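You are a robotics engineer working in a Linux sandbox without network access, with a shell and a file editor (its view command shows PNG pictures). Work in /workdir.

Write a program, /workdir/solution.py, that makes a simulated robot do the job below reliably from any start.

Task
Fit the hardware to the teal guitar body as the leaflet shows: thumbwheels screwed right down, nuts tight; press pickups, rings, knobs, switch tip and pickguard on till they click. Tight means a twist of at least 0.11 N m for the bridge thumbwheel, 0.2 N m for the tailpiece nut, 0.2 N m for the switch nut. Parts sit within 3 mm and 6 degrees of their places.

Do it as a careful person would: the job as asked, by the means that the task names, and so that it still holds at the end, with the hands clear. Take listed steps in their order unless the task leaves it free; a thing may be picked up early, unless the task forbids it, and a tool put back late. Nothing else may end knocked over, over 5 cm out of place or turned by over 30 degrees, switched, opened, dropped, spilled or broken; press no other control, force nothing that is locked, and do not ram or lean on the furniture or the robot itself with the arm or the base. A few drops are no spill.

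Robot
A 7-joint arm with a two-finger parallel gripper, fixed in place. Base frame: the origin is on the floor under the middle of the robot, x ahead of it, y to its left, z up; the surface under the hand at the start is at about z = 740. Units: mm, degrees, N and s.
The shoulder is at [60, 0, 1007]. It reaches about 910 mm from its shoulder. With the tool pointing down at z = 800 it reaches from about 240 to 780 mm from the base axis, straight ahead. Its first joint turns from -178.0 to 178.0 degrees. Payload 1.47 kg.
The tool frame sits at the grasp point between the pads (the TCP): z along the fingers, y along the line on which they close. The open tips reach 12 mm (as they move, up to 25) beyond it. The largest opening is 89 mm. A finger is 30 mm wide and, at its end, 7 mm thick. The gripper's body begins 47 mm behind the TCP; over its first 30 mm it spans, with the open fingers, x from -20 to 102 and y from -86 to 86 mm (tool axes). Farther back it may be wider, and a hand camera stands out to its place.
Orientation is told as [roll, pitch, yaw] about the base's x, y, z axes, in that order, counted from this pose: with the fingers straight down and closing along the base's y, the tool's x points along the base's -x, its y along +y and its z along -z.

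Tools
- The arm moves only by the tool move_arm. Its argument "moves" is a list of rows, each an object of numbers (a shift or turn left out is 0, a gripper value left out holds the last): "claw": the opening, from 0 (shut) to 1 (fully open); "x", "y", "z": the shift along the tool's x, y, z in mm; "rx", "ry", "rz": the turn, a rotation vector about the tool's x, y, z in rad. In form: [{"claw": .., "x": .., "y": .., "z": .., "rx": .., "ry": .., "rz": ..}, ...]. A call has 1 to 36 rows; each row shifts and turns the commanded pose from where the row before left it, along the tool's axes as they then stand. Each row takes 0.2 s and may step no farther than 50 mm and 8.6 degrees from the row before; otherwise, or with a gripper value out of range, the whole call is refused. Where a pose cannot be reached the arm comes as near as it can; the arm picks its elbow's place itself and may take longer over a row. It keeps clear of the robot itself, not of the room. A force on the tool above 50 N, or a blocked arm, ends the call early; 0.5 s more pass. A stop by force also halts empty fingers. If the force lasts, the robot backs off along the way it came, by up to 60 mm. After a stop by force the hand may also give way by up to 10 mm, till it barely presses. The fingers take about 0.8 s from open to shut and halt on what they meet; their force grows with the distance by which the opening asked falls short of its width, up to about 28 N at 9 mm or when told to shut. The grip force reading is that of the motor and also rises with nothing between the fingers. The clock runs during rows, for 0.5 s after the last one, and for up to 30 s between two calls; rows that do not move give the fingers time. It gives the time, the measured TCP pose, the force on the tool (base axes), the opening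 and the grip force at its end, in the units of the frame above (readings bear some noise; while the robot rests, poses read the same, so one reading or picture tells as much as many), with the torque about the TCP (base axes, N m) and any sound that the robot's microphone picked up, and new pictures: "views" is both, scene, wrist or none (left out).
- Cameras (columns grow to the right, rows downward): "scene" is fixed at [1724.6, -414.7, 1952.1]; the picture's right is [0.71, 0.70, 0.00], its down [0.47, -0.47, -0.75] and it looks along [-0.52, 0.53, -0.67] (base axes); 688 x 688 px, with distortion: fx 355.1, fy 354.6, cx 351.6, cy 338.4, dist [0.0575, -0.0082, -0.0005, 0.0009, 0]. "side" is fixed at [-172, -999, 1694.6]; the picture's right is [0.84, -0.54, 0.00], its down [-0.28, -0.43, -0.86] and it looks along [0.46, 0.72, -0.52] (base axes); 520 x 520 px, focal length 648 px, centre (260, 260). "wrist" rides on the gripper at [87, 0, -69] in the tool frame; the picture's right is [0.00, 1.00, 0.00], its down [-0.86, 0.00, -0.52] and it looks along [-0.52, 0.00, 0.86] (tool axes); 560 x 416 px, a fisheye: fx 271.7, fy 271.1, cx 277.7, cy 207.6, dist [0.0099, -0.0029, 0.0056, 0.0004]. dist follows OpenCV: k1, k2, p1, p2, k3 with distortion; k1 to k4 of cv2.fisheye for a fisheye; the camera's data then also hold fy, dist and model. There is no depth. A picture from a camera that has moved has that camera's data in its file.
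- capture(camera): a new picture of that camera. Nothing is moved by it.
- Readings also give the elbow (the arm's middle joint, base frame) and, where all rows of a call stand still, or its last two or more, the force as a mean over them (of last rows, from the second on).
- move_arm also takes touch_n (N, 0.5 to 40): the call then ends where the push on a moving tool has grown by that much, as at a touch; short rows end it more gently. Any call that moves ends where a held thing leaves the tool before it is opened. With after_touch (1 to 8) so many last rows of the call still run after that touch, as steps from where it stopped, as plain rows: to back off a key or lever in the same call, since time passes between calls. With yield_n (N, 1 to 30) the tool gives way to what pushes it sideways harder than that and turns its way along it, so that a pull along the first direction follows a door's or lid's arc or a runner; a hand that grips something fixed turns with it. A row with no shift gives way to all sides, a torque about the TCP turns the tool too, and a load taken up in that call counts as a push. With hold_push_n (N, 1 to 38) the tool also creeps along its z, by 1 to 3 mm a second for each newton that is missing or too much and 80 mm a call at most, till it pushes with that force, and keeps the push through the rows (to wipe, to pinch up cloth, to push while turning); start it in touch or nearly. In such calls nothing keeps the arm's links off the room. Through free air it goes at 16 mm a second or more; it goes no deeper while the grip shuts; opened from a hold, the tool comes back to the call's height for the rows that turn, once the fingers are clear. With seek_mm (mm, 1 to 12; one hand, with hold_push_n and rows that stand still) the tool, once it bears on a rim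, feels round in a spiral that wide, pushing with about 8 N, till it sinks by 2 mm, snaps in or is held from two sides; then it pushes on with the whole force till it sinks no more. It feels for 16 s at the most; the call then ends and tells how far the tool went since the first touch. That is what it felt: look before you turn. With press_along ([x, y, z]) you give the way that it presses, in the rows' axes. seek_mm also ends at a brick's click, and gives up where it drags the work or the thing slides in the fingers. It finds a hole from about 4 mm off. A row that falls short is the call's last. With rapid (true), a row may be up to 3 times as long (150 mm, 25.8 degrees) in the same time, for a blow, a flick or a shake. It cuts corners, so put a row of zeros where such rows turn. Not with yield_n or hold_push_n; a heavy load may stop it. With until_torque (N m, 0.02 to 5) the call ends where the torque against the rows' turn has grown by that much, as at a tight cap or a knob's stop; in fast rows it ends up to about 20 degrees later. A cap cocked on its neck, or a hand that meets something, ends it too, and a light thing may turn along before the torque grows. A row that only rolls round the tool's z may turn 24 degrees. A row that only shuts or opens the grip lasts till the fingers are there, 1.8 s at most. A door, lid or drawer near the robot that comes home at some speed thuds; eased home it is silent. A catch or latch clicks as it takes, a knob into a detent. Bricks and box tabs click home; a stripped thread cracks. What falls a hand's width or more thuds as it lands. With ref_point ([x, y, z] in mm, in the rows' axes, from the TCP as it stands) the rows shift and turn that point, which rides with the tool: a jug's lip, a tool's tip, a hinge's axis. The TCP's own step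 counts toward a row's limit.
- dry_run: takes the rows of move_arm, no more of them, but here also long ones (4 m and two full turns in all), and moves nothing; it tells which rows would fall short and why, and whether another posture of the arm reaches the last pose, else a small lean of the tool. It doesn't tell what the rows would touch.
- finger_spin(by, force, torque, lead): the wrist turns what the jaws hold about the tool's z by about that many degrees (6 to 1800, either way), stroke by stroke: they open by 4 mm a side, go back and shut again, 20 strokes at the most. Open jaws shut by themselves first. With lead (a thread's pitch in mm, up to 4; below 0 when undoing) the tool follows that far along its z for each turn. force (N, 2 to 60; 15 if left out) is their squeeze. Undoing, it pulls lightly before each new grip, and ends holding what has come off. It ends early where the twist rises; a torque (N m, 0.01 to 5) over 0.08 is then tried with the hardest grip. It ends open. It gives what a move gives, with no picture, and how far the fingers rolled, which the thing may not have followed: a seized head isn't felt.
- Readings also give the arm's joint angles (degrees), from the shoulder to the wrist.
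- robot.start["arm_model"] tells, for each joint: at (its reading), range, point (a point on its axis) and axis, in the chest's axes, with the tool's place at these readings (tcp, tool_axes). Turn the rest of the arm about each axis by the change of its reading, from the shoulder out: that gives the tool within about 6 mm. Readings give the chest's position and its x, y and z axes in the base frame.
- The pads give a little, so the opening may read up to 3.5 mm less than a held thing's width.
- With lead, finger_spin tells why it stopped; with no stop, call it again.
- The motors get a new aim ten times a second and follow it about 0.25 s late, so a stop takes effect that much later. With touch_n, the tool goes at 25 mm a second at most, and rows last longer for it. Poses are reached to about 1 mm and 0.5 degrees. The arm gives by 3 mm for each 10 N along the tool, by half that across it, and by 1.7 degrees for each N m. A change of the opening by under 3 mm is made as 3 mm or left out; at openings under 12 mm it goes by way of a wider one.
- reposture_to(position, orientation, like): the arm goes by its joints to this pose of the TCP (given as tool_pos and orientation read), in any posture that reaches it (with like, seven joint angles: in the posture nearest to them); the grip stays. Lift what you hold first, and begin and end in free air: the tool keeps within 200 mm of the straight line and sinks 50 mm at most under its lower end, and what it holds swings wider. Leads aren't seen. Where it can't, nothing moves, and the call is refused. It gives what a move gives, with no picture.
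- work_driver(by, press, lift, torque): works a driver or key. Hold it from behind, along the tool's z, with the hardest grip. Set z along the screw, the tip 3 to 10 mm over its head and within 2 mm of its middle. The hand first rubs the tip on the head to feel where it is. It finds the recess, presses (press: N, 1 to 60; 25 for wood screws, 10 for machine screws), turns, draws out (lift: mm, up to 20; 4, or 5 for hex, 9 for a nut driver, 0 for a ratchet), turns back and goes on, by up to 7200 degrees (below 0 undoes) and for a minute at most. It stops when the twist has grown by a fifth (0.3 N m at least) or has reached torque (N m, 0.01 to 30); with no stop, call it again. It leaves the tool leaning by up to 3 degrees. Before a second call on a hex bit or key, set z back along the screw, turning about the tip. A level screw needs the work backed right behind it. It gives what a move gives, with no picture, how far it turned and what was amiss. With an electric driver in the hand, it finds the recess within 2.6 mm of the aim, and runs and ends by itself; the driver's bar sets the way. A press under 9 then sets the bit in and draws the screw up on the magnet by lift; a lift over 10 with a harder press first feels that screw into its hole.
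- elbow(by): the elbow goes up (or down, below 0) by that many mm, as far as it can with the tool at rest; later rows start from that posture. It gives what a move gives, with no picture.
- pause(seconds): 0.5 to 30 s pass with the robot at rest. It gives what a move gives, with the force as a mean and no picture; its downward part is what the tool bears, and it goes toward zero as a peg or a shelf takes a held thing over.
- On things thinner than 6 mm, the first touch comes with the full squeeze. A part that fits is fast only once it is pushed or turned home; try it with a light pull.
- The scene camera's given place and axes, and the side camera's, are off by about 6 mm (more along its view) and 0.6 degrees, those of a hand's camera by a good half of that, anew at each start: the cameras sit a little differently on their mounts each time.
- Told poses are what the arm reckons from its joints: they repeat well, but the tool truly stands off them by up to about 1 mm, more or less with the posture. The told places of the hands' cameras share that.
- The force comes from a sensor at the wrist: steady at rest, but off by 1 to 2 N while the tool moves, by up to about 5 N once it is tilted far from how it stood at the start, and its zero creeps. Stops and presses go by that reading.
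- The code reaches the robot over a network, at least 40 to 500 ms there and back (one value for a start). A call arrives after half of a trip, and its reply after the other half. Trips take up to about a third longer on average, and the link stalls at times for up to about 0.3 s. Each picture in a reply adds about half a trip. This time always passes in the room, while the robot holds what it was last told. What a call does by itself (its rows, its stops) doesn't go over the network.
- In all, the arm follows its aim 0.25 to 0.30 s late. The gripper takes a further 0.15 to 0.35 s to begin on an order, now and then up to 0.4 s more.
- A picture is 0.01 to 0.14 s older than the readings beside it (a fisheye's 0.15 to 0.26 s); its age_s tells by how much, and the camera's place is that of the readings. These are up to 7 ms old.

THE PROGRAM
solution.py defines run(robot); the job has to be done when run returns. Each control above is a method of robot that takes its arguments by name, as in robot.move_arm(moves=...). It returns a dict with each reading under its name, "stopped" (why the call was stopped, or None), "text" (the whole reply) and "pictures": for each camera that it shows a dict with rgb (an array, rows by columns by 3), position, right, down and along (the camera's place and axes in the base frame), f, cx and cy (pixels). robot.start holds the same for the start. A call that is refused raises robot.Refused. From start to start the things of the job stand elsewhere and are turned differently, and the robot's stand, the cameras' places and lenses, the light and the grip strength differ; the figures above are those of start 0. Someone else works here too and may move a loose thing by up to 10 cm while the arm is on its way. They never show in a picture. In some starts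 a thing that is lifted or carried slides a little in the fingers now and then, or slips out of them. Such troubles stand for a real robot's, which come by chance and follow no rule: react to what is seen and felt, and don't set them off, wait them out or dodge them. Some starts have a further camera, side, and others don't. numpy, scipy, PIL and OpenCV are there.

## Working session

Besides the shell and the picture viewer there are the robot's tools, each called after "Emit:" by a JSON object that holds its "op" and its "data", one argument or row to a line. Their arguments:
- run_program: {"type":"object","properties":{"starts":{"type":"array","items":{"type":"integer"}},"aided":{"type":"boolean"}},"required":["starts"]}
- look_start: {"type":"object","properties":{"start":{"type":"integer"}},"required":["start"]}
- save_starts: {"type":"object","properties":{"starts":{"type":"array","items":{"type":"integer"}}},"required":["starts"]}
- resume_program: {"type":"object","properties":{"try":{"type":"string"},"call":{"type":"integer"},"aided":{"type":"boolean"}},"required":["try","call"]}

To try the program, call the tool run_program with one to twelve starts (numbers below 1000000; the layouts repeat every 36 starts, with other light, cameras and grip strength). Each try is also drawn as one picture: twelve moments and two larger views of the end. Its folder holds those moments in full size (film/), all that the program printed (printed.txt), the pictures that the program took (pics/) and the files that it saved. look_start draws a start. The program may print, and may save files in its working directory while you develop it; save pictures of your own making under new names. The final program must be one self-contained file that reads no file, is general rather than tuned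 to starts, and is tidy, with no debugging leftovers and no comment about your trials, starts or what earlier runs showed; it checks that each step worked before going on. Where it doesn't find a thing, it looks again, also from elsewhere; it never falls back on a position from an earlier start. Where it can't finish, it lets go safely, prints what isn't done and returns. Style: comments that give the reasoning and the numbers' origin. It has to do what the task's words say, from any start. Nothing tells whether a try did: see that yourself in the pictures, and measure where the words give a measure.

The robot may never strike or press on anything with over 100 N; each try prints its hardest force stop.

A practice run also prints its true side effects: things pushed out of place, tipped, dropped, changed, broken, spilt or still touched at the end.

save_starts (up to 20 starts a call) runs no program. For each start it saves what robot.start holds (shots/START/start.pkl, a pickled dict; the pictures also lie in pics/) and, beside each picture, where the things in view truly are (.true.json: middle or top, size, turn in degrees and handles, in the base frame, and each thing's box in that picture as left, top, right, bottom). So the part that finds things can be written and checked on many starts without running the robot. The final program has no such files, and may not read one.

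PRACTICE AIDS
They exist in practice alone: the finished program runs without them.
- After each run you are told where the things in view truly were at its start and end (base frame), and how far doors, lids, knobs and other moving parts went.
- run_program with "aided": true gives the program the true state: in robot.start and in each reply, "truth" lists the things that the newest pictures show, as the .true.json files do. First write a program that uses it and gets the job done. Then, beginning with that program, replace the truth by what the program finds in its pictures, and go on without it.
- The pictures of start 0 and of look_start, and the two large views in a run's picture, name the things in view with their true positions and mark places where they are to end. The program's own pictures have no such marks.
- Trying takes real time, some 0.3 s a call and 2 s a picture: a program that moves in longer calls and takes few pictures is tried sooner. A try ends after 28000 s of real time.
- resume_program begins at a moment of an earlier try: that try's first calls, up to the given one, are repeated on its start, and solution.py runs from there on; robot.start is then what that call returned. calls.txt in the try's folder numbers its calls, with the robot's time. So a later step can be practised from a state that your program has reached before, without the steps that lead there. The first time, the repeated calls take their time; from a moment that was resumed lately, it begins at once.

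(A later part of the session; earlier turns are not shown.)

```bash
cd /workdir; cat dev/p4_parts.py dev/p5_arm.py
```

```text
from p3_pic import *

# ---------------------------------------------------------------- The kit
# All sizes are measured on the kit itself, in close pictures and between the fingers.

POSTS = [(-37, 73), (37, 73)]                   # for the thumbwheels and the bridge
STUDS = [(-41, 123), (41, 123)]                 # for the tailpiece and its nuts
POTS = [(-94, 117), (-94, 77), (-94, 37)]       # for the knobs
SWITCH = (-94, -15)
SOCKETS = [(-79, -69), (-79, -117)]             # for the pickguard's pegs
CAVITIES = [(25, 39), (-32, 19), (-89, 39)]     # y and width of each, from the bridge to the neck; 71 long, 12 deep
OUTLINE = np.array([                            # of the body's top, to about 2 mm
    (-104, 167), (-128, 140), (-140, 90), (-133, 31), (-117, -28), (-113, -80), (-115, -124), (-107, -150),
    (-98, -160), (-68, -148), (-46, -153), (-30, -193), (-27, -194), (-25, -134), (27, -134), (28, -194),
    (47, -164), (68, -166), (88, -190), (106, -183), (117, -137), (102, -46), (102, -23), (123, 49), (130, 87),
    (128, 116), (116, 147), (92, 170), (60, 182), (6, 189), (-52, 185), (-81, 178)], float)
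GUARD = [(-44.5, 16), (-29, 22.5), (35, 18.5), (41, 10), (41, -16.5), (36, -21), (-35.5, -20.5), (-44, 9)]

# What stands on the body or is cut into it; the last marks are the screw holes in the neck pocket.
BODY = Shape(
    [rod(d, 0, h, at) for at in POSTS for d, h in ((5, 22), (10.5, 3))]
    + [rod(d, 0, h, at) for at in STUDS for d, h in ((6, 22), (14, 2.5))]
    + [rod(d, 0, h, at) for at in POTS for d, h in ((5.7, 17.5), (8.4, 5))]
    + [rod(d, 0, h, SWITCH) for d, h in ((9, 11), (6.5, 15), (4, 26))]
    + [rod(12.7, 0, 8.3, at) for at in SOCKETS],
    [(rect(71, w, 0, (0, y)), Z) for y, w in CAVITIES] + [disc(8.5, 8.3, at) for at in SOCKETS]
    + [disc(4, -11.5, (x, y)) for x in (-16, 16) for y in (-146, -181)])
STRAP_BUTTON = Shape([block(14, 18, -30, -12, (0, 196))])


def pickup(width, bevel, rows, pole):
    cover = np.r_[rect(64, width - 6, 0), block(70, width, 3, 24, cut=3),
                  rect(70 - 2 * bevel, width - 2 * bevel, 27.2, cut=3 - bevel)]
    return Shape([cover], [disc(pole, 27.6, (x, y)) for x in range(-25, 26, 10) for y in rows])


SHAPES = {
    "thumbwheel": Shape([rod(22, 0, 8)], bores(4.7, 8)),
    "tailpiece nut": Shape([rod(14, 0, 4.5), rod(25, 4.5, 13.1)], bores(5.8, 13.1)),
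    "switch nut": Shape([rod(25.9, 0, 8.8)], bores(10.5, 8.8)),
    "knob": Shape([np.r_[rod(21.9, 0, 15.2), circle(7.3, 18.6)]], [disc(7, 0, facing=-1)]),
    "switch tip": Shape([np.r_[rod(12, 0, 16), circle(3.5, 20)]], [disc(6, 0, facing=-1)]),
    "tailpiece": Shape([block(104, 20, 0, 7), np.r_[block(52, 20, 7, 13), rect(45.3, 13.2, 16.3)]],
                       bores(8, 7, [(-41, 0), (41, 0)])),
    "bridge": Shape([block(88, 14.1, 0, 11)] + [block(7.8, 5.9, 11, 13, (x, 0)) for x in range(-25, 26, 10)],
                    bores(6, 11, [(-37, 0), (37, 0)])),
    "bridge pickup": pickup(38, 1.4, (-9, 9), 4.9),
    "middle pickup": pickup(18.2, 3, (0,), 4.4),
    "neck pickup": pickup(38, 3, (-9, 9), 5.5),
    "ring": Shape([block(82.3, 5.6, 1, 8.5, (0, y)) for y in (-22.4, 22.4)]
                  + [block(5.6, 50.4, 1, 8.5, (x, 0)) for x in (-38.35, 38.35)]),
    "control plate": Shape([block(172, 32, 0, 3)], bores(10.4, 3, [(x, 0) for x in (68, 28, -12, -64)])),
    "pickguard": Shape([[(x, y, z) for x, y in GUARD for z in (0, 3)]] + [rod(4.5, -7.7, 0, (x, 0)) for x in (-24, 24)],
                       [disc(4.5, 3, (x, 0)) for x in (-24, 24)]),
}
COLOURS = {"thumbwheel": "pale", "tailpiece nut": "gold", "switch nut": "plain", "knob": "plain",
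           "switch tip": "orange", "tailpiece": "gold", "bridge": "pale gold", "bridge pickup": "plain",
           "middle pickup": "pale", "neck pickup": "gold", "ring": "cream", "control plate": "pale", "pickguard": "pale"}
ROUND = ("thumbwheel", "switch nut", "tailpiece nut", "knob", "switch tip")
TWO_FACED = ("thumbwheel", "switch nut")   # these look alike from above and below, but go on one way up only
# The two 3 mm plates wait on stilts in their trays, with their lowest points this far above the felt.
STILTS = {"control plate": 8, "pickguard": 4.5}
# How a part may lie: turns from upright about its own x (its length, or a diameter), also when it leans on something.
RESTS = collections.defaultdict(lambda: (0, 15, 90, 180), {
    "thumbwheel": (0, 20, 40, 65, 90), "switch nut": (0, 20, 40, 65, 90),
    "tailpiece nut": (0, 20, 40, 65, 90, 115, 155, 180), "knob": (0, 20, 40, 70, 90, 110, 155, 180),
    "switch tip": (0, 70, 90, 110, 180), "middle pickup": (0, 20, 70, 90, 110, 180),
    "ring": (0, 12), "control plate": (0,), "pickguard": (0, -20, 20, 180)})
# Where the pads may bear: the closing axis (None: any diameter), the width, and two corners of the middle plane.
# The holds along z serve only to move a part that lies on its side.
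HOLDS = {
    "thumbwheel": [(None, 22, (0, 0, 0), (0, 0, 8)), (Z, 8, (-7, -7, 4), (7, 7, 4))],
    "tailpiece nut": [(None, 25, (0, 0, 4.5), (0, 0, 13)), (Z, 13, (-5, -5, 6.5), (5, 5, 6.5))],
    "switch nut": [(None, 26, (0, 0, 0), (0, 0, 8.8)), (Z, 8.8, (-9, -9, 4.4), (9, 9, 4.4))],
    "knob": [(None, 22, (0, 0, 0), (0, 0, 15)), (Z, 18.6, (-5, -5, 9.3), (5, 5, 9.3))],
    "switch tip": [(None, 12, (0, 0, 0), (0, 0, 16)), (Z, 20, (-2, -2, 10), (2, 2, 10))],
    "tailpiece": [(Y, 20, (-26, 0, 0), (26, 0, 13)), (Y, 20, (-52, 0, 0), (52, 0, 7)),
                  (Z, 16.3, (-22, -6, 8.1), (22, 6, 8.1))],
    "bridge": [(Y, 14, (-44, 0, 0), (44, 0, 11)), (Z, 12.5, (-44, -7, 6.2), (44, 7, 6.2))],
    "bridge pickup": [(Y, 38, (-32, 0, 3), (32, 0, 24)), (X, 70, (0, -16, 3), (0, 16, 24))],
    "middle pickup": [(Y, 18, (-32, 0, 3), (32, 0, 24)), (X, 70, (0, -6, 3), (0, 6, 24))],
    "neck pickup": [(Y, 38, (-32, 0, 3), (32, 0, 24)), (X, 70, (0, -16, 3), (0, 16, 24))],
    "ring": [(Y, 50.3, (-41, 0, 1), (41, 0, 8.5)), (X, 82.3, (0, -25, 1), (0, 25, 8.5))],
    "control plate": [(Y, 32, (-86, 0, 0), (86, 0, 3))],
    "pickguard": [(Y, 41.5, (-29, 0, 0), (35, 0, 3))],
}

# A part's place on the body, and the turns that it may have there. Heights are those of its underside over the
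# body's top. z: at home; on: on its post or in its cavity, before any screwing or pressing; entry: the highest
# at which it can catch on the way down.
Seat = collections.namedtuple("Seat", "kind at yaws z on entry how")
ANY, BOTH = range(0, 360, 30), (0, 180)
STEPS = (   # in the leaflet's order
    [Seat("thumbwheel", at, ANY, 3, 6.3, 22, "screw") for at in POSTS]
    + [Seat("tailpiece", (0, 123), BOTH, 2.5, 2.5, 22, "lay"), Seat("bridge", (0, 73), BOTH, 11, 11, 22, "lay")]
    + [Seat("tailpiece nut", at, ANY, 9.5, 17, 22, "screw") for at in STUDS]
    + [Seat(name + " pickup", (0, y), BOTH, -11.7, -10.3, 0, "press")
       for name, (y, _) in zip(("bridge", "middle", "neck"), CAVITIES)]
    + [Seat("ring", (0, y), BOTH, 0.5, 2, 15.3, "press") for y, _ in CAVITIES[::2]]
    + [Seat("control plate", (-94, 49), (90,), 0, 0, 26, "lay"), Seat("switch nut", SWITCH, ANY, 3, 9, 26, "screw")]
    + [Seat("knob", at, ANY, 5.7, 8, 17.5, "press") for at in POTS]
    + [Seat("switch tip", SWITCH, ANY, 17.5, 23, 26, "press"), Seat("pickguard", (-79, -93), (90,), 8.8, 10, 21, "press")])
# The twist that the task asks for (N m), and the height of the fingertips while they turn: clear of what lies below.
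SCREWS = {"thumbwheel": (0.11, 3.0), "tailpiece nut": (0.2, 19.8), "switch nut": (0.2, 4.8)}

# A part as it is seen: quality is that of its fit, hue the share of it that has its colour, merit ranks rival poses.
Part = collections.namedtuple("Part", "kind T quality hue merit", defaults=(1, 1, 1))


def middle(part):
    return apply(part.T, SHAPES[part.kind].middle)


def seat_pose(seat, z, yaw=None):
    """A part's pose on the body, at a height over its seat."""
    return pose((*seat.at, z), turn(Z, seat.yaws[0] if yaw is None else yaw))


def turned_over(kind, T):
    """The pose in which a part fills the same space, upside down."""
    return T @ pose(2 * SHAPES[kind].middle * (0, 1, 1), turn(X, 180))


def stood_up(T, pivot):
    """The pose, turned upright about a point of its own."""
    R = align(T[:3, 2], Z) @ T[:3, :3]
    return pose(apply(T, pivot) - R @ pivot, R)


def clashes(part, others):
    """Whether a fifth of the part lies in or right at one of the others, or the other way round."""
    def within(a, b):
        core = apply(inv(b.T) @ a.T, SHAPES[a.kind].core)
        return np.mean(np.max([s.depth(core) for s in SHAPES[b.kind].solids], 0) > -1) > 0.2

    return any(within(part, other) or within(other, part) for other in others)
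from p4_parts import *

# ---------------------------------------------------------------- The arm

DOWN = np.diag([-1.0, 1.0, -1.0])   # the tool's axes at orientation (0, 0, 0)
WIDEST = 89.0
# Corners of the gripper's body, the camera and the wrist, in the tool frame.
HAND = np.r_[rect(122, 172, -47, (41, 0)), rect(170, 172, -80, (40, 0)), rect(110, 110, -260)]
CRUISE = 835.0   # above this the hand moves freely: the fitted switch tip and the rim of the box end at 822


class Trouble(Exception):
    """A step that did not work."""


class Lost(Trouble):
    """A thing is not found, though it was looked for from several places."""


class Slip(Trouble):
    """The held part has left the fingers."""


class Stuck(Trouble):
    """A part doesn't come up under a light pull."""


class Refusal(Trouble):
    """The robot has refused a call."""


def tool_axes(yaw, tilt=0.0):
    """Fingers down, turned by yaw; a tilt above 0 raises the camera's side."""
    return turn(Z, yaw) @ DOWN @ turn(Y, tilt)


def rows_between(start, end, step):
    """Rows of move_arm for a straight line, each of at most `step` mm and 8 degrees."""
    spin, shift = rotvec(start[:3, :3].T @ end[:3, :3]), (end[:3, 3] - start[:3, 3]) @ start[:3, :3]
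    count = int(max(1, np.ceil(np.linalg.norm(shift) / step), np.ceil(np.degrees(np.linalg.norm(spin)) / 8)))
    return [row(np.r_[shift @ cv2.Rodrigues(spin * k / count)[0], spin] / count) for k in range(count)]


def row(step):
    return dict(zip(("x", "y", "z", "rx", "ry", "rz"), map(float, step)))


class Arm:
    """Moves to poses in the base frame, and keeps track of what the hand holds, hears and meets."""

    def __init__(self, robot):
        self.robot, self.last, self.eye = robot, robot.start, Eye()
        model, chest = robot.start["arm_model"], np.array(robot.start["chest position"])
        self.points, self.axes = np.array(model["point"]) + chest, unit(np.array(model["axis"], float))
        self.rest, self.limits = np.array(model["at"]), np.array(model["range"])
        self.rest_pose = pose(model["tcp"] + chest, Rotation.from_matrix(np.array(model["tool_axes"]).T).as_matrix())
        self.offsets = []              # from the told pose of the tool to that which goes with the told camera
        self.held = 0.0                # width of the held part
        self.load = np.zeros((0, 3))   # its edges, in the tool frame
        self.tall = np.zeros((0, 3))   # points on things that reach above the cruising height
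        self.bumps = []                # (shape, pose) of the fingertips where they met something unforeseen
        self.clicked = False           # whether a clip has snapped in, and not popped out again

    @property
    def told(self):
        R = Rotation.from_euler("xyz", self.last["orientation"], degrees=True).as_matrix()
        return pose(self.last["tool_pos"], R @ DOWN)

    @property
    def T(self):
        """The tool's pose, in the same frame as the pictures."""
        return nudged(self.told, np.mean(self.offsets, 0)) if self.offsets else self.told

    @property
    def q(self):
        return np.array(self.last["joint angles"])

    @property
    def width(self):
        return self.last["grip_width"]

    @property
    def force(self):
        return np.array(self.last.get("mean force", self.last["force"]))

    def forward(self, q):
        """The tool's pose at joint angles, and a point and the axis of each joint."""
        R, t, points, axes = np.eye(3), np.zeros(3), [], []
        for point, axis, change in zip(self.points, self.axes, q - self.rest):
            points.append(R @ point + t)
            axes.append(R @ axis)
            step = turn(axis, change)
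            t, R = t + R @ (point - step @ point), R @ step
        return pose(t, R) @ self.rest_pose, np.array(points), np.array(axes)

    def posture(self, T, seed=None):
        """Elbow-up joint angles for a tool pose, or None. The wrist's roll is left for the caller to check."""
        wrist = T[:3, 3] - 247 * T[:3, 2] - self.points[1]   # the wrist lies 247 mm behind the TCP
        if np.linalg.norm(wrist) > 790:
            return None
        if seed is None:
            q = np.array([np.degrees(np.arctan2(wrist[1], wrist[0])), 20, 0, 90, 0, 70, 0.0])
            now = self.forward(q)[0]
            now = align(now[:3, 2], T[:3, 2]) @ now[:3, :3]
            q[6] = np.degrees(np.arctan2(T[:3, 0] @ now[:, 1], T[:3, 0] @ now[:, 0]))
        else:
            q = seed.copy()
        # Damped least squares, with a radian counting as 300 mm; sparing the third joint keeps the elbow up.
        use = np.array([1, 1, 0.3, 1, 1, 1, 1])
        for _ in range(40):
            now, points, axes = self.forward(q)
            error = np.r_[T[:3, 3] - now[:3, 3], 300 * cv2.Rodrigues(T[:3, :3] @ now[:3, :3].T)[0][:, 0]]
            if np.linalg.norm(error) < 0.2:
                if seed is None:
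                    q[6] = (q[6] + 180) % 360 - 180
                return q if np.all(((q > self.limits[:, 0] + 3) & (q < self.limits[:, 1] - 3))[:6]) else None
            J = np.r_[np.cross(axes, now[:3, 3] - points).T, 300 * axes.T] * use
            step = np.degrees(use * (J.T @ np.linalg.solve(J @ J.T + 100 * np.eye(6), error)))
            q = q + step * min(1, 15 / np.abs(step).max())
            q[3] = max(q[3], 12)
        return None

    def reaches(self, T):
        """Whether the arm gets to a tool pose, and back from it, well inside its joints' ranges."""
        q = None
        for near in (T, T @ pose(-25 * Z), shifted(T, 30 * Z)):
            q = self.posture(near, q)
            if q is None or abs(q[6]) > 165 or abs(q[4]) > 120 or not 15 < q[3] < 168:
                return False
        return True

    def call(self, name, **arguments):
        """Any call that moves. It listens for the clips, and raises Slip if the held part is gone."""
        try:
            self.last = getattr(self.robot, name)(**arguments)
        except self.robot.Refused as why:
            raise Refusal(f"{name} was refused: {why}") from why
        for line in self.last["text"].splitlines():
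            for sound in re.findall("snap|click|pop", line) if line.startswith("heard") else ():
                self.clicked = sound != "pop"
        if self.held and (self.width < self.held / 2 or "left the tool" in str(self.last["stopped"])):
            self.forget_load()
            raise Slip("the part slipped out of the fingers")
        return self.last

    def forget_load(self):
        self.held, self.load = 0.0, np.zeros((0, 3))

    def bumped(self, why):
        """Notes where empty fingers have met something, so that the next try goes another way."""
        if not self.held:
            self.bumps.append((fingertips(round(self.width)), self.T))
        return Trouble(why)

    def look(self):
        pic, told = Picture(self.robot.capture(camera="wrist")["pictures"]["wrist"], self.width, self.eye), self.told
        self.offsets.append(np.r_[pic.tool[:3, 3] - told[:3, 3], rotvec(pic.tool[:3, :3] @ told[:3, :3].T)])
        return pic

    def grip(self, width):
        self.call("move_arm", moves=[{"claw": float(np.clip(width / WIDEST, 0, 1))}, {}, {}, {}])

    def move(self, *targets, step=40.0, still=2, **options):
        """Straight lines through the targets, then still rows for the arm to catch up. Returns why it was stopped."""
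        rows = [r for start, end in zip((self.T, *targets), targets) for r in rows_between(start, end, step)] + [{}] * still
        for first in range(0, len(rows), 36):
            if self.call("move_arm", moves=rows[first:first + 36], **options)["stopped"]:
                break
        return self.last["stopped"]

    def shift(self, by, **options):
        return self.move(shifted(self.T, by), **options)

    def withdraw(self):
        """Draws the fingers back along their length, by as much as they can reach round a part."""
        self.move(self.T @ pose(-25 * Z), step=10)

    def settle(self, T):
        """Corrects the last millimetre: the readings are steadier than the moves."""
        for _ in range(3):
            if np.all(np.less(gap(T, self.T), (0.25, 0.3))):
                break
            self.move(T)

    def feel(self, T, step=5.0, force=3.0):
        """Goes to T unless something is in the way, and returns the distance that is left.

        The force wanders by 1 to 2 N on the move, so a stop counts only if it comes again at the same place.
        """
        for attempt in range(5):
            before = self.T
            if not self.move(T, step=step, touch_n=force) or (attempt and gap(before, self.T)[0] < 0.8):
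                break
        return gap(T, self.T)[0]

    def lowest(self, T):
        """Height of the lowest corner of the hand and of what it holds."""
        tips = rect(30, self.width + 14, finger_reach(self.width))
        return apply(T, np.r_[tips, HAND, self.load])[:, 2].min()

    def raised(self, T, floor):
        """A reachable pose over T with all of the hand above the floor; far out it lies nearer to the base."""
        rise = floor - self.lowest(T)
        if rise <= 0:
            return T
        inward = -unit((T[:3, 3] - self.points[0]) * (1, 1, 0))
        for back in range(0, 161, 20):
            high = shifted(T, rise * Z + back * inward)
            if self.posture(high) is not None:
                return high
        raise Trouble("a pose is out of reach")

    def clear(self, T):
        """Whether the hand keeps off the tall things in any roll: the camera sweeps 135 mm, the fingers 60."""
        x, y, z = apply(inv(T), self.tall).T
        return not np.any((z < 30) & (np.hypot(x, y) < np.where(z < -35, 135, 60)))

    def reposture(self, T, q):
        """Goes to T in the posture nearest to q; returns whether the robot found a way."""
        told = nudged(T, -np.mean(self.offsets, 0)) if self.offsets else T
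        angles = Rotation.from_matrix(told[:3, :3] @ DOWN).as_euler("xyz", degrees=True)
        try:
            self.call("reposture_to", position=told[:3, 3].tolist(), orientation=angles.tolist(),
                      like=np.clip(q, *self.limits.T).tolist())
        except Refusal:
            return False
        return True

    def swing(self, T, direct=False):
        """Goes over T by the joints, rising first by as much as that path sags. Returns whether it got there."""
        floor = CRUISE
        for _ in range(4):
            start, end = self.raised(self.T, floor), self.raised(T, floor)
            first, last = self.posture(start, self.q), self.posture(end)
            if last is None:
                raise Trouble("a pose is out of reach")
            path = [self.forward(q)[0] for q in np.linspace(self.q if first is None else first, last, 12)]
            sag = CRUISE - min(map(self.lowest, path))
            if sag < 4:
                break
            floor += sag + 2
        if not direct and gap(start, end)[0] > 100 and not all(map(self.clear, path)):
            return False
        if gap(start, self.T)[0] > 4:
            self.move(start, still=0)
        if self.reposture(end, last):
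            return True
        # The robot refuses a way that bulges by over 200 mm, so a wide one is gone in three legs.
        return (all(self.reposture(self.forward(q)[0], q) for q in np.linspace(self.q, last, 4)[1:3])
                and self.reposture(end, last))

    def azimuth(self, point):
        return np.degrees(np.arctan2(point[1], point[0] - self.points[0, 0]))

    def travel(self, T):
        """Up, across by the joints (if need be by way of a pose nearer to the base), and down to T by feel."""
        if not self.swing(T):
            azimuth = self.azimuth((self.T[:3, 3] + T[:3, 3]) / 2)
            self.swing(pose(self.points[0] + turn(Z, azimuth) @ (420, 0, -70), tool_axes(azimuth + 180)), True)
            if not self.swing(T, True):
                raise Trouble("the arm finds no way to a pose")
        if self.lowest(T) <= CRUISE - 15:
            self.move(self.raised(T, CRUISE - 5), still=1)
            if self.feel(T, force=4) > 3 and self.last["stopped"]:
                raise self.bumped("the hand met something on its way down")
        elif gap(T, self.T)[0] > 3:
            self.move(T)

    def orbit(self, point, back=95.0, rolls=(-120, 0, 120)):
        """Pictures of a point from all round, with the TCP `back` mm from it.

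        Only the wrist rolls, which carries the camera in a circle and adds no error of the other joints.
        The hand leans where it can't reach otherwise, or would sweep through something tall.
        """
        rolls = sorted(rolls, reverse=bool(self.q[6] > 0))
        for lean in range(0, 61, 8):
            R = tool_axes(self.azimuth(point) + 180, lean)
            T = pose(point - back * R[:, 2], R)
            T = T @ pose(-max(0, CRUISE - 10 - self.lowest(T)) / -R[2, 2] * Z)
            q = self.posture(T)
            if q is not None and q[3] > 30 and self.clear(T):
                break
        self.travel(T @ pose(R=turn(Z, rolls[0])))
        pics = []
        for change in np.diff(rolls, prepend=rolls[0]):
            count = int(abs(change) // 23) + 1   # a row that only rolls may turn 24 degrees
            self.call("move_arm", moves=[{"rz": float(np.radians(change) / count)}] * count + [{}] * 2)
            pics.append(self.look())
        return pics
```

```bash
cd /workdir; cat dev/p6_grasp.py dev/p7_find.py
```

```text
from p5_arm import *

# ---------------------------------------------------------------- Grasps

SIDES = np.arange(-14, 14.1, 1.0)   # shifts of a grasp along the tool's x that are tried: half a finger's width


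def hand_room(T, width, play, points):
    """For each of the SIDES, how far the hand at T must draw back (0 or below) to clear the points.

    The fingers come in `play` mm wider than the width, and shut to it.
    """
    x, y, z = apply(inv(T), points).T
    shut, wide = width / 2, min(width + play, WIDEST) / 2
    y, tip, room = np.abs(y), max(finger_reach(2 * shut), finger_reach(2 * wide)), np.zeros(len(SIDES))
    # Fingertips, their ribs, two pairs of links, the body, and the camera and wrist, each with a margin.
    for x0, x1, y0, y1, front in ((-16, 16, shut - 0.5, wide + 8, tip + 1), (-12, 12, shut, wide + 14.5, tip - 15),
                                  (-19, 19, -1, wide + 28, tip - 33), (-23, 23, -1, wide + 44, -25),
                                  (-24, 106, -1, 88, -42), (-50, 125, -1, 88, -74)):
        near = (y > y0) & (y < y1) & (z < front) & (x > x0 + SIDES[0]) & (x < x1 + SIDES[-1])
        across = x[near] - SIDES[:, None]
        room = np.minimum(room, np.where((across > x0) & (across < x1), z[near] - front, 0).min(1, initial=0))
    return room


def hand_fits(T, width, play, points):
    return hand_room(T, width, play, points)[len(SIDES) // 2] == 0


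class Grasp:
    """A way to hold a part: the tool's pose G in the part's frame, and points on the two faces that the pads may take."""

    def __init__(self, G, width, faces, handicap=0.0, play=0.0):
        self.G, self.width, self.faces, self.handicap, self.play = G, width, faces, handicap, play

    def room(self, P, points, play):
        """The hand's room with the part at P."""
        return hand_room(P @ self.G, self.width, play, points)

    def holds(self, sides=0.0, room=0.0):
        """The bite, which is how deep the part reaches in between both pads, and a cost that prefers a deep, central hold."""
        x, _, z = np.moveaxis(apply(inv(self.G), self.faces), -1, 0)
        x, z = x - np.reshape(sides, (-1, 1, 1)), z - np.reshape(room, (-1, 1, 1))
        depth = np.minimum(finger_reach(self.width) - z, 15 - np.abs(x))
        bite, on = np.maximum(depth.max(2).min(1), 0.01), (depth > 0) + 1e-9
        x_on, z_on = (np.average(a, (1, 2), on) for a in (x, z))
        return bite, 6 / bite + (np.hypot(x_on - x.mean((1, 2)), z_on - z.mean((1, 2))) + 0.5 * np.abs(x_on)) / 20

    @property
    def bite(self):
        return self.holds()[0][0]

    def best(self, room, play):
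        """The best of the shifted and drawn back grasps, its bite and its cost."""
        bite, cost = self.holds(SIDES, room)
        k = cost.argmin()
        return Grasp(self.G @ pose((SIDES[k], 0, room[k])), self.width, self.faces, self.handicap, play), bite[k], cost[k]

    def slant(self, *poses):
        """The cost of leaning the hand, with the part at each of the poses; past 77 degrees the wrist would come too low."""
        leans = [np.degrees(np.arccos(np.clip(-P[2, :3] @ self.G[:3, 2], -1, 1))) for P in poses]
        return self.handicap + sum((lean / 40) ** 2 if lean < 77 else np.inf for lean in leans)


def grasps(kind, P, leans):
    """All ways to turn the hand to a part that lies at P, each as deep as is of use.

    The hand may lean about the closing line, and take a long part off its middle. On the thin plates, whose edges
    are as good as lines, it may also cant about their length; that adds reach.
    """
    up = P[:3, :3].T @ Z
    cants = (0, -5, 5, -10, 10, -13, 13) if kind in STILTS else (0,)
    for rank, (axis, width, low, high) in enumerate(HOLDS[kind]):
        low, high = np.array(low, float), np.array(high, float)
        lines = [np.linspace(a, b, min(int(b - a) + 1, 44 if b - a > 40 else 12)) for a, b in zip(low, high)]
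        plane = np.stack(np.meshgrid(*lines), -1).reshape(-1, 3)
        if axis is None:
            level = unit(np.cross(Z, up)) if abs(up[2]) < 0.995 else X
            closings = [turn(Z, a) @ level for a in range(0, 360, 15)]
        else:
            closings = [axis, -axis]
        slides = [s for s in (0, -20, 20, -40, 40, -60, 60) if abs(s) <= high[0] - 10 or s == 0]
        # The closing line has to be roughly level, and the fingers have to come from above.
        for closing in (c for c in closings if abs(c @ up) < 0.6):
            faces = np.array([plane + closing * width / 2, plane - closing * width / 2])
            straight = -Z if abs(closing[2]) < 0.5 else Y
            for lean, cant in itertools.product(leans, cants):
                R = turn(X, cant) @ np.c_[np.cross(closing, straight), closing, straight] @ turn(Y, lean)
                for slide in slides if R[:, 2] @ up < -0.28 else ():
                    centre = (low + high) / 2 + slide * X
                    near = faces[:, np.abs((plane - centre) @ R[:, 0]) < 15]
                    depth = min(((near - centre) @ R[:, 2]).max() + 2, 14)
                    G = pose(centre + (depth - finger_reach(width)) * R[:, 2], R)
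                    yield Grasp(G, width, faces, (abs(cant) + rank) / 5)
from p6_grasp import *

# ---------------------------------------------------------------- Finding parts

# Heights of the bench, the body's cork mat, the trays' felt, the body's top, and the rim of the box beside the trays.
BENCH, MAT, TRAY, TOP, BOX = 740.0, 744.0, 748.0, 784.0, 822.0
SLOPES = (-27, -18, -9, 0, 9, 18, 27, 90)   # of a long part that has one end on something, or stands on end
# Maps of the bench cover all that the arm can reach of it.
CELL = 2.0
GRID = np.stack(np.meshgrid(np.arange(250, 900, CELL), np.arange(-640, 640, CELL), indexing="ij"), -1)


def judge(pics, kind, found, floors=None):
    """A fit as a Part: its edges must show, its inside must have the part's colour, and it must rest on a floor."""
    core, hues, darkest = apply(found.T, SHAPES[kind].core), [], 1.0
    for pic in pics:
        pixels = pic.project(core)
        tint = sample(pic.tint, pixels)[pic.clear(core, pixels)]
        if len(tint):
            hues += list(share(COLOURS[kind], tint))
            darkest = min(darkest, np.percentile(tint[:, 2], 25))
    hue = float(np.mean(hues)) if hues else 0.0
    if COLOURS[kind] == "plain":
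        # Black parts mirror the lamp and may look grey, but not from all sides.
        hue *= 0.6 + 0.4 * ramp(darkest, -0.6, -1.3)
    merit = found.evidence * hue ** 2
    if floors is not None:
        foot = apply(found.T, SHAPES[kind].points)[:, 2].min()
        merit *= 0.2 + 0.8 * ramp(max(min(floors) - foot, foot - max(floors)), 5, 2)
    return Part(kind, found.T, found.quality, hue, merit)


def refit(pics, kind, T, floors=None):
    """The part, fitted from a pose that is right to some 4 mm and 10 degrees."""
    return judge(pics, kind, fit(pics, SHAPES[kind], T, (4, 3, 2, 2), (4, 4, 4, 10, 10, 10)), floors)


@functools.lru_cache(None)
def lies(kind):
    """Orientations to try, so close together that no corner moves by over 4.5 mm between two."""
    radius = np.linalg.norm(SHAPES[kind].points[:, :2], axis=1).max()
    found = []
    for tilt in RESTS[kind]:
        count = 20 * np.sin(np.radians(tilt)) + 1 if kind in ROUND else 2 * np.pi * radius / 4.5
        half = kind not in ROUND and kind not in STILTS and tilt % 180 == 0   # both ends are alike
        yaws = np.linspace(0, 180 if half else 360, int(count / (1 + half)), endpoint=False)
        found += [turn(Z, yaw) @ turn(X, tilt) for yaw in yaws]
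    return found


def rough_poses(pics, kind, spot, floors, radius, slopes):
    """For each way to lie, the pose near a spot whose edges and colour best match the pictures; the best first.

    Over so short a way a shift of the part only shifts its picture, so each orientation is projected but once.
    """
    def flat_index(pixels):
        return (np.round(pixels) @ (1, COLUMNS)).astype(int)

    shape, steps = SHAPES[kind], np.arange(-radius, radius + 0.1, 2.0 if radius < 12 else 3.0)
    shifts = np.stack(np.meshgrid(steps, steps, np.subtract(floors, floors[0])), -1).reshape(-1, 3)
    centre, views, scored = np.r_[spot[:2], floors[0] + 8], [], []
    for pic in pics:
        hue = share(COLOURS[kind], pic.tint)
        edges = pic.directions * (0.3 + 0.7 * cv2.dilate(hue, np.ones((5, 5))))
        views.append((pic, hue.ravel(), edges.ravel(), flat_index(pic.project(centre + shifts) - pic.project(centre))[:, None]))
    for level, slope in itertools.product(lies(kind), slopes):
        R = turn(np.cross(Z, level[:, 0]), slope) @ level
        T = pose(np.r_[spot[:2], floors[0] - ((shape.points - shape.middle) @ level[2]).min()] - R @ shape.middle, R)
        by_edges = by_hue = 0
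        for pic, hue, edges, moved in views:
            shown = shape.facing(apply(inv(T), pic.camera[:3, 3]))
            few = shown[::len(shown) // 70 + 1]
            points = np.r_[shape.points[few], shape.points[few] + 0.1 * shape.spans[few], shape.core[:30]]
            pixels, ahead, core = np.split(pic.project(apply(T, points)), [len(few), 2 * len(few)])
            along = np.conj((unit(ahead - pixels) @ (1, 1j)) ** 2).astype(np.complex64)
            weight = np.linalg.norm(shape.spans[shown], axis=1).sum() ** 0.5 / len(few)
            by_edges -= (edges.take(flat_index(pixels) + moved, mode="clip") @ along).real * weight
            by_hue += hue.take(flat_index(core) + moved, mode="clip").mean(1)
        score = by_edges * by_hue ** 2
        scored.append((score.max(), shifted(T, shifts[score.argmax()])))
    return [T for _, T in sorted(scored, key=lambda pair: -pair[0])]


def search(pics, kind, spot, floors, radius, keep=6, slopes=(0,)):
    """Fits of a part that lies near a spot on one of the floors, the best first."""
    # The best rough poses are fitted, and the best of each other tilt as well.
    seeds = rough_poses(pics, kind, spot, floors, radius, slopes)
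    tilts = [round(T[2, 2], 1 if any(slopes) else 2) for T in seeds]
    floors = (BENCH, max(floors)) if any(slopes) else floors
    parts = [refit(pics, kind, T, floors) for k, T in enumerate(seeds) if k < keep or tilts[:k].count(tilts[k]) < keep // 3]
    # A fit can lock on to a neighbouring edge, so the best one is shaken and fitted again unless it is hopeless.
    if max(part.quality * part.hue for part in parts) >= 0.25:
        for step in np.random.default_rng(0).normal(size=(2 * keep, 6)) * (2, 2, 3, 0.1, 0.1, 0.05):
            parts.append(refit(pics, kind, nudged(max(parts, key=lambda part: part.merit).T, step), floors))
    return sorted(parts, key=lambda part: -part.merit)


def poles(pics, kind, T):
    """How strongly a pickup's row of poles, 10 mm apart, shows on the face that is its top at T; in each picture of it."""
    for pic, y, z in itertools.product(pics, (0,) if kind == "middle pickup" else (-9, 9), (26.6, 27.1, 27.6, 28.1, 28.6)):
        line = apply(T, [(x, y, z) for x in range(-30, 31, 5)])
        if unit(pic.camera[:3, 3] - line[6]) @ T[:3, 2] > 0.15:
            light = sample(pic.tint, pic.project(line))[:, 2]
            yield abs(np.median(light[1::2] - (light[:-1:2] + light[2::2]) / 2))


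def screw_heads(pics, T):
    """How much darker than the frame a ring's corners are on the face that is its top at T; in each picture of it."""
    for pic, corner in itertools.product(pics, rect(76.7, 44.8, 8.5)):
        points = apply(T, np.r_[corner + rect(1.4, 1.4, 0), [corner, corner * (0.83, 1, 1), corner * (1, 0.71, 1)]])
        pixels = pic.project(points)
        if unit(pic.camera[:3, 3] - points[0]) @ T[:3, 2] > 0.3 and pic.clear(points, pixels).all():
            light = sample(pic.tint, pixels)[:, 2]
            yield light[5:].mean() - light[:5].min()


def right_way_up(pics, kind, T):
    """Of the two poses in which a pickup or ring fills the same space, the one whose top bears the marks.

    A face that no picture shows gets a contrast just between that of a bare face and a marked one.
    """
    def marked(U):
        if kind == "ring":
            return np.median(list(screw_heads(pics, U)) or 0.23)
        return max(poles(pics, kind, U), default=0.5 if kind == "bridge pickup" else 0.07)

    note("marks", marked(T), marked(turned_over(kind, T)))
    return max((T, turned_over(kind, T)), key=marked)


def footings(kind, floors):
    """Heights that a part's lowest point may have over these floors."""
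    return np.unique(np.add.outer(floors, (0, STILTS.get(kind, 0))))


def cells(points):
    """Column and row of points in the maps."""
    return np.round((np.asarray(points)[..., 1::-1] - GRID[0, 0, ::-1]) / CELL).astype(np.int32)


def read(chart, point):
    """A map's value at a point."""
    return chart[tuple(np.clip(cells(point)[::-1], 0, np.subtract(chart.shape, 1)))]


def patch(diameter):
    """A round kernel for the maps."""
    size = 2 * round(diameter / CELL / 2) + 1
    return cv2.getStructuringElement(cv2.MORPH_ELLIPSE, (size, size))


def grown(mask, diameter):
    return cv2.dilate(mask.astype(np.uint8), patch(diameter))


def closed(mask, diameter):
    return cv2.morphologyEx(mask.astype(np.uint8), cv2.MORPH_CLOSE, patch(diameter))


def opened(mask, kernel):
    """What is left of a mask, with its specks filled, where the kernel fits in."""
    return cv2.morphologyEx(closed(mask, 4), cv2.MORPH_OPEN, kernel)


def regions(mask):
    labels, count = ndimage.label(mask)
    return [labels == k + 1 for k in range(count)]


def paint(chart, shape, T, value=None):
    """Raises a map, under each piece of a shape, to the value (or else to the piece's top)."""
    for solid in shape.solids:
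        corners = apply(T, solid.corners)
        mask = cv2.fillConvexPoly(np.zeros(chart.shape, np.uint8), cv2.convexHull(cells(corners)), 1)
        np.maximum(chart, corners[:, 2].max() if value is None else value, out=chart, where=mask > 0)
    return chart


def without(area, parts):
    """An area's map less the ground that the parts cover."""
    covered = np.zeros(area.shape)
    for part in parts:
        paint(covered, SHAPES[part.kind], part.T, 1)
    return area * (1 - grown(covered, 4))


def mosaic(pics, height, colours):
    """For each colour a map of its mean share in the pictures, laid out on a level; and a map of what is seen.

    Near, steep views count most, since they shift things that are off that level the least.
    """
    points = np.dstack([GRID, np.broadcast_to(height, GRID.shape[:2])])
    maps, count = {c: np.zeros(GRID.shape[:2], np.float32) for c in colours}, np.zeros(GRID.shape[:2], np.float32)
    for pic in pics:
        rays = pic.camera[:3, 3] - points
        seen = np.hypot(rays[..., 0], rays[..., 1]) < 1.3 * rays[..., 2]
        pixels = pic.project(points[seen])
        clear = pic.clear(points[seen], pixels)
        seen[seen] = clear
        tint, weight = sample(pic.tint, pixels[clear]), (300 / np.linalg.norm(rays[seen], axis=1)) ** 3
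        count[seen] += weight
        for colour in colours:
            maps[colour][seen] += weight * share(colour, tint)
    return {c: m / np.maximum(count, 1e-3) for c, m in maps.items()}, count > 0


def zones(maps):
    """Three maps: what stands on the bench, the big pale things among that, and the open bench with the felt trays."""
    # No part fills a square of 98 mm, or covers 7500 square mm; trays, mat, box and leaflet do.
    raised = opened((maps["wood"] < 0.5) | (maps["felt"] > 0.2) | (maps["cream"] > 0.6), np.ones((49, 49), np.uint8))
    felt = opened(maps["felt"] > 0.5, patch(20))
    taken, bulky = closed(maps["teal"] > 0.5, 70), np.zeros_like(raised)
    for region in regions(raised):
        if felt[region].mean() < 0.4:
            taken |= grown(region, 4) & (1 - grown(felt, 80))
    for region in regions(opened(maps["plain"] > 0.5, patch(12))):
        if region.sum() * CELL ** 2 > 7500:
            bulky |= opened(ndimage.binary_fill_holes(region), patch(36))
    in_reach = (GRID[..., 0] < 820) & (np.linalg.norm(GRID, axis=2) < 910)
    return raised, bulky, (1 - (taken | grown(bulky, 20))) * in_reach


def likely_spots(maps, area, kind, count):
    """Where the maps show a patch of the part's colour and about its outline, with other colours round it."""
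    best, charts = np.full(area.shape, -1.0), [maps[COLOURS[kind]] * area]
    if COLOURS[kind] == "plain":
        charts.append(maps["dark"] * area)   # a black part may lie on a pale one
    for chart, yaw in itertools.product(charts, (0,) if kind in ROUND else range(0, 180, 10)):
        mask = paint(np.zeros((101, 101)), SHAPES[kind], pose(np.r_[GRID[50, 50], 0], turn(Z, yaw)), 1)
        rim = grown(mask, 14) - grown(mask, 4)
        best = np.maximum(best, cv2.filter2D(chart, -1, mask / mask.sum() - 0.8 * rim / rim.sum()))
    spots = []
    while len(spots) < count and best.max() > 0.18:
        spots.append(GRID[np.unravel_index(best.argmax(), best.shape)])
        best[np.linalg.norm(GRID - spots[-1], axis=2) < (16 if kind in ROUND else 25)] = 0
    return spots


def best_views(pics, point):
    """The four nearest pictures that show the ground round a point."""
    around = point + rect(30, 30, 0)
    near = sorted(pics, key=lambda pic: np.linalg.norm(pic.camera[:3, 3] - point))
    return [pic for pic in near if pic.clear(around, pic.project(around)).all()][:4]


def identify(pics, maps, area, wanted, floors, known, slopes):
    """Finds up to wanted[kind] parts in an area, other than the known ones.

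    Large parts are told first and wiped from the area; parts that look alike compete in one round.
    """
    parts = []
    for kinds in (("control plate", "pickguard", "neck pickup", "ring"),
                  ("tailpiece", "bridge pickup", "middle pickup", "bridge"), ROUND):
        rivals = []
        for kind in (k for k in kinds if wanted[k]):
            # Shadows easily mimic a small part; when little else is wanted there is time for more spots.
            spare = 4 if kind not in ROUND else 7 if len(wanted) > 2 else 22
            radius, tilts = (18, slopes) if any(slopes) and kind not in ROUND else (8, (0,))
            for spot in likely_spots(maps, area, kind, wanted[kind] + spare):
                views = best_views(pics, np.r_[spot, floors[-1]])
                if len(views) > 1:
                    rivals.append(search(views, kind, spot, footings(kind, floors), radius, 3, tilts)[0])
        for part in sorted(rivals, key=lambda part: -part.merit * part.quality ** 2):
            if (part.quality > LIKELY and part.hue > 0.4 and sum(p.kind == part.kind for p in parts) < wanted[part.kind]
                    and not clashes(part, parts + known)):
                parts.append(part)
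                area = without(area, [part])
    return parts
```

```bash
cd /workdir; cat dev/p8_scene.py
```

```text
from p7_find import *


# ---------------------------------------------------------------- The bench

def draw_body(chart, B, top, cavity):
    """Draws the body at the pose B into a map, with one value for its top and one for its cavities."""
    outline = [cells(apply(B, np.c_[OUTLINE, np.zeros(len(OUTLINE))]))]
    cv2.fillPoly(chart, outline, top)
    cv2.polylines(chart, outline, True, top, 2)   # a margin for the outline's error
    for y, width in CAVITIES:
        cv2.fillConvexPoly(chart, cells(apply(B, rect(67, width - 4, 0, (0, y)))), cavity)
    return chart


def match_body(pics):
    """A rough pose of the body, or None: its outline, less the bare wood of the cavities, laid over the teal."""
    maps, seen = mosaic(pics, TOP, ["teal"])
    chart, best, most = (maps["teal"] - 0.4) * seen, None, 2500   # about what a fifth of the top scores
    for yaw in range(-180, 180, 3):
        mask = draw_body(np.zeros((231, 231), np.float32), pose(np.r_[GRID[115, 115], TOP], turn(Z, yaw)), 1, -1)
        score = cv2.filter2D(chart.astype(np.float32), -1, mask, borderType=cv2.BORDER_CONSTANT)
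        if score.max() > most:
            best, most = pose(np.r_[GRID[np.unravel_index(score.argmax(), score.shape)], TOP], turn(Z, yaw)), score.max()
    return best


def still_there(pics, part):
    found = refit(best_views(pics, middle(part)), part.kind, part.T)
    return found.quality > 0.45 and gap(found.T, part.T)[0] < 3


def census(parts):
    return collections.Counter(part.kind for part in parts)


class Scene:
    """What is known of the bench: the body, the parts on it, the loose parts and the lie of the land."""

    def __init__(self, arm):
        self.arm = arm
        self.B = None       # the body's pose
        self.fitted = []    # (kind, pose on the body) of the parts that are home
        self.loose = []     # the other parts, with the one that is being worked on first
        self.duds = []      # matches that can't be taken again and again, and so may be mere look-alikes
        self.stale = True   # whether things may lie where they haven't been seen
        self.surveys = 0
        self.land = np.full(GRID.shape[:2], BENCH)

    def placed(self):
        return [Part(kind, self.B @ D) for kind, D in self.fitted]

    def assembly(self):
        return [(SHAPES[kind], self.B @ D) for kind, D in self.fitted]

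    def whole(self):
        """The body with all that is fitted to it, as one shape."""
        return joined([(BODY, np.eye(4))] + [(SHAPES[kind], D) for kind, D in self.fitted])

    def wanted(self):
        return census(STEPS) - census(self.placed())

    def drop(self, part):
        self.loose = [p for p in self.loose if p is not part]

    def find_body(self):
        """Finds the body by its colour, then by its posts and cavities; the first time, these also place the camera."""
        arm, first = self.arm, self.B is None
        pics = [arm.look()] if first else []
        if first:
            # The bench between the robot and the work is bare: its wood is the reference for all colours.
            bare = np.dstack([GRID[10:85:3, 195:445:3], np.full((25, 84), BENCH)])
            arm.eye.wood = np.median(log_colour(sample(pics[0].rgb, pics[0].project(bare))), (0, 1))
        for y in (0, 0, 200, -200):
            pics = pics or arm.orbit(np.array((520, y, BENCH)), 260)
            rough = match_body(pics)
            if rough is not None:
                pics = arm.orbit(apply(rough, (-35, 30, 0)), 125, (-135, -45, 45, 135))   # amid the posts and pots
                if self.fit_body(pics, [rough, match_body(pics)], first):
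                    return
            pics = []
        raise Trouble("the body isn't found")

    def fit_body(self, pics, guesses, calibrate):
        """Fits the body from round each guess, since a post may be taken for its shadow; returns whether one fit holds."""
        eye, shape, tries = self.arm.eye, self.whole(), []
        for B, shift in itertools.product([B for B in guesses if B is not None], [(0, 0, 0), *rect(10, 10, 0)]):
            if calibrate:
                eye.mount = MOUNT
            found = fit(pics, shape, shifted(B, shift), (14, 10, 8, 6, 4, 3, 2, 2), (20, 20, 0.2, 0.3, 0.3, 10),
                        eye=eye if calibrate else None)
            tries.append((found, eye.mount))
        found, eye.mount = max(tries, key=lambda pair: pair[0].quality)
        note("body", found.T, found.quality, eye.mount)
        if found.quality > LIKELY:
            self.B = found.T
        return found.quality > LIKELY

    def follow_body(self, pics, others=()):
        """The body lies loose: returns whether it is still there, and takes up small shifts.

        With its parts it matches to 0.5 or better, and to under 0.3 when it has moved. As these have play,
        the body's own posts and cavities have the last word on its pose.
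        """
        sigma = (3, 3, 0.05, 0.05, 0.05, 0.5)
        found = fit(pics, self.whole(), self.B, (6, 4, 3, 2, 2), sigma, others=others)
        note("follow", inv(self.B) @ found.T, found.quality)
        if found.quality > 0.37:
            self.B = fit(pics, BODY, found.T, (3, 2, 2), sigma, others=self.assembly() + list(others)).T
        return found.quality > 0.37

    def survey(self):
        """Looks over the whole bench for the parts that are still wanted; each new look is from elsewhere."""
        pics, (dx, dy) = [], [(0, 0), (40, -50), (-40, 50)][self.surveys % 3]
        self.surveys += 1
        # From 215 mm up a picture spans a tray, and a small part is still some 15 pixels wide.
        for x, y in ((430, -330), (630, -330), (430, 0), (575, 0), (430, 330), (630, 330)):
            pics += self.arm.orbit(np.array((x + dx * (x < 500), self.B[1, 3] + y + dy * np.sign(y), BENCH + 5)), 215)
        if not self.follow_body(pics[6:12]):
            self.find_body()
        raised, bulky, free = zones(mosaic(pics, TRAY + 4, ("wood", "felt", "cream", "teal", "plain"))[0])
        self.chart_land(raised, bulky)
        # What still lies as it was last seen is kept: a close look has told more of it than these pictures do.
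        self.loose, self.duds = ([part for part in parts if still_there(pics, part)] for parts in (self.loose, self.duds))
        self.stale, doubtful = False, list(self.duds)
        for area, floors, slopes in self.places(free):
            missing = self.wanted() - census(self.loose)
            if missing:
                known = self.placed() + self.loose + self.duds
                maps, _ = mosaic(pics, np.median(floors) + 7, {"dark", *(COLOURS[kind] for kind in missing)})
                # On the body, a part may lie on top of one of another kind.
                area = without(area, [part for part in known if part.kind in missing or floors[0] < TRAY])
                for part in identify(pics, maps, area, missing, floors, known, slopes):
                    (self.loose if part.quality > SURE else doubtful).append(part)
        # A doubtful match is worth a close look as long as its kind is wanted.
        missing = self.wanted() - census(self.loose)
        for part in sorted(doubtful, key=lambda part: -part.quality):
            if part.kind in missing and not clashes(part, self.loose):
                self.loose.append(part)
        self.duds = [part for part in self.duds if not clashes(part, self.loose)]
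        note("survey", *[f"\n    {p.kind} {middle(p).round().tolist()} tilt {angle(p.T[:3, 2], Z):.0f} q {p.quality:.2f} {p.hue:.2f}" for p in self.loose], "missing", dict(self.wanted() - census(self.loose)))

    def places(self, free):
        """Where a part may lie, the likeliest first: the area, its floors, and the part's slopes there."""
        # Beyond the trays stand the box and a tray of leads, one of which has a plug just like the switch tip.
        # These are left out, and so is the leaflet with its drawings of the parts.
        x, y = np.moveaxis(GRID - self.B[:2, 3], -1, 0)
        inside = (np.abs(y) < np.where(x < -160, 590, 480)) * (1 - grown(self.land > TRAY, 8))
        body = draw_body(np.zeros(x.shape), self.B, 1, 1)
        free, top, mat = inside * free, inside * grown(body, 24), inside * grown(self.land == MAT, 30) * (1 - body)
        near = np.max([free, top, mat], 0)
        # What has slipped out of the hand may also lie on the mat, on the body or in a cavity, or across posts and
        # fitted parts; a long part may lean on any of these.
        return ((free, (BENCH, MAT, TRAY), (0,)), (mat, (BENCH, MAT), (0,)),
                (top, np.add(TOP, (-12, 0, 4)), (0,)), (top, np.add(TOP, (10, 16, 22)), (0,)),
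                (near, np.add(TOP, (-7, 0, 7, 14)), SLOPES), (near, np.add(TOP, (-35, -28, -21, -14)), SLOPES))

    def chart_land(self, raised, bulky):
        """Maps the heights of all that stands on the bench, but for the body and the parts."""
        x, y = np.moveaxis(GRID - self.B[:2, 3], -1, 0)
        # The mat ends 222 mm from the body's middle, where the trays begin; round their felt runs a 5 mm wooden rim.
        land = np.where(grown(raised, 4) > 0, MAT, BENCH)
        land[grown(raised * (np.abs(y) > 222), 12) > 0] = TRAY
        land[(closed(bulky, 100) > 0) & (np.abs(y) > 330)] = BOX
        leaflet = (bulky > 0) & (x > 140) & (np.abs(y) < 330)
        if leaflet.any():
            # The leaflet stands behind the body and leans back by 1 in 4 from its foot.
            foot = x[leaflet].min() - 4
            sides = y[leaflet & (x < foot + 35)]
            behind = (x > foot) & (y > sides.min() - 6) & (y < sides.max() + 6)
            land[behind] = BENCH + 4 * (x[behind] - foot)
        self.land = land
        self.arm.tall = np.dstack([GRID, land])[::3, ::3][land[::3, ::3] > CRUISE]

    def heights(self, skip=None):
        """A height map of the bench with all that is on it, except one part."""
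        chart = draw_body(self.land.copy(), self.B, TOP, TOP - 12)
        loose = [(SHAPES[p.kind], p.T) for p in self.loose + self.duds if p is not skip]
        for shape, T in [(BODY, self.B), (STRAP_BUTTON, self.B)] + self.assembly() + loose + self.arm.bumps:
            paint(chart, shape, T)
        return chart

    def obstacles(self, point, skip=None):
        """Points of the height map round a place: all within reach of the fingers, fewer out to that of the wrist."""
        points = np.dstack([GRID, self.heights(skip)])
        distance = np.abs(GRID - point[:2]).max(2)
        far = points[::4, ::4][(distance[::4, ::4] > 75) & (distance[::4, ::4] < 280)]
        return np.r_[points[distance <= 75], far]

    def clearing(self):
        """The roomiest place on the bare bench near x = 400, where the hand can lean every way."""
        room = np.minimum(ndimage.distance_transform_edt(self.heights() < BENCH + 1) * CELL, 110)
        score = room - 0.15 * np.linalg.norm((GRID - (400, 0)) * (6, 1), axis=2)
        return np.r_[GRID[np.unravel_index(score.argmax(), score.shape)], BENCH]

    def close_look(self, part):
        """The part's pose from close by, or None if it isn't there any more."""
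        point, kind, shape = middle(part), part.kind, SHAPES[part.kind]
        pics = self.arm.orbit(point)
        # It may have rolled or tipped, so it is searched for afresh; but the pose that is known has its say, too.
        slope = 90 - angle(part.T[:3, 0], Z) if kind not in ROUND else 0
        if 6 < abs(slope) < 45:
            level = align(part.T[:3, 0], part.T[:3, 0] * (1, 1, 0)) @ part.T[:3, :3]
            floors = point[2] + ((shape.points - shape.middle) @ level[2]).min() + np.array((-5, 0, 5))
            found = search(pics, kind, point, floors, 21, slopes=(-slope, 0, slope))
        else:
            foot = apply(part.T, shape.points)[:, 2].min()
            floors = footings(kind, (BENCH, MAT, TRAY)) if foot < TRAY + 4 else np.add(foot, (-4, 0, 4))
            found = search(pics, kind, point, floors, 10)
        known = max((refit(pics, kind, shifted(part.T, by)) for by in (0 * Z, *rect(7, 7, 0))), key=lambda p: p.quality)
        placed = self.placed()
        best = max([p for p in found if not clashes(p, placed)] + [known], key=lambda p: p.merit)
        note("close", kind, best.T, best.quality, best.hue, "known", known.quality, known.hue)
        # Metal that mirrors the bench or lies in deep shade loses its colour, so clear edges alone bear out a known pose.
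        sound = [p for p in (best, known) if p.quality > LIKELY and p.hue > 0.35 or p is known and p.quality > SURE]
        if not sound or clashes(best, placed):
            return None
        best = max(sound, key=lambda p: p.quality) if known.quality > SURE else sound[0]
        if kind.endswith(("pickup", "ring")):
            return best._replace(T=right_way_up(pics, kind, best.T))
        if kind in TWO_FACED:
            return best._replace(T=max((best.T, turned_over(kind, best.T)), key=lambda T: T[:3, 2] @ part.T[:3, 2]))
        return best

    def locate(self, kind):
        """A loose part of this kind, seen from close by. The bench is looked over again when none is where it was."""
        for attempt in range(4):
            if attempt or self.stale:
                self.survey()
            # One that surely lies on the body goes first, since it is in the way there.
            ours = [p for p in self.loose if p.kind == kind]
            for part in sorted(ours, key=lambda p: middle(p)[2] < TOP - 10 or p.quality < SURE):
                self.drop(part)
                found = self.close_look(part)
                if found:
                    self.loose.insert(0, found)
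                    return found
        raise Lost(f"no loose {kind} is found")

    def distrust(self, kind):
        """Has the next look search for a rival to the part of this kind that was last tried."""
        if self.loose and self.loose[0].kind == kind:
            self.duds.append(self.loose.pop(0))
        self.stale = True

    def tick_off(self, seat):
        """Notes a part as fitted, and forgets what was noted on the way there."""
        self.fitted.append((seat.kind, seat_pose(seat, seat.z)))
        wanted, home = self.wanted(), self.placed()[-1:]
        self.loose = [p for p in self.loose if p.kind in wanted and not clashes(p, home)]
        self.duds, self.arm.bumps = [], []
```

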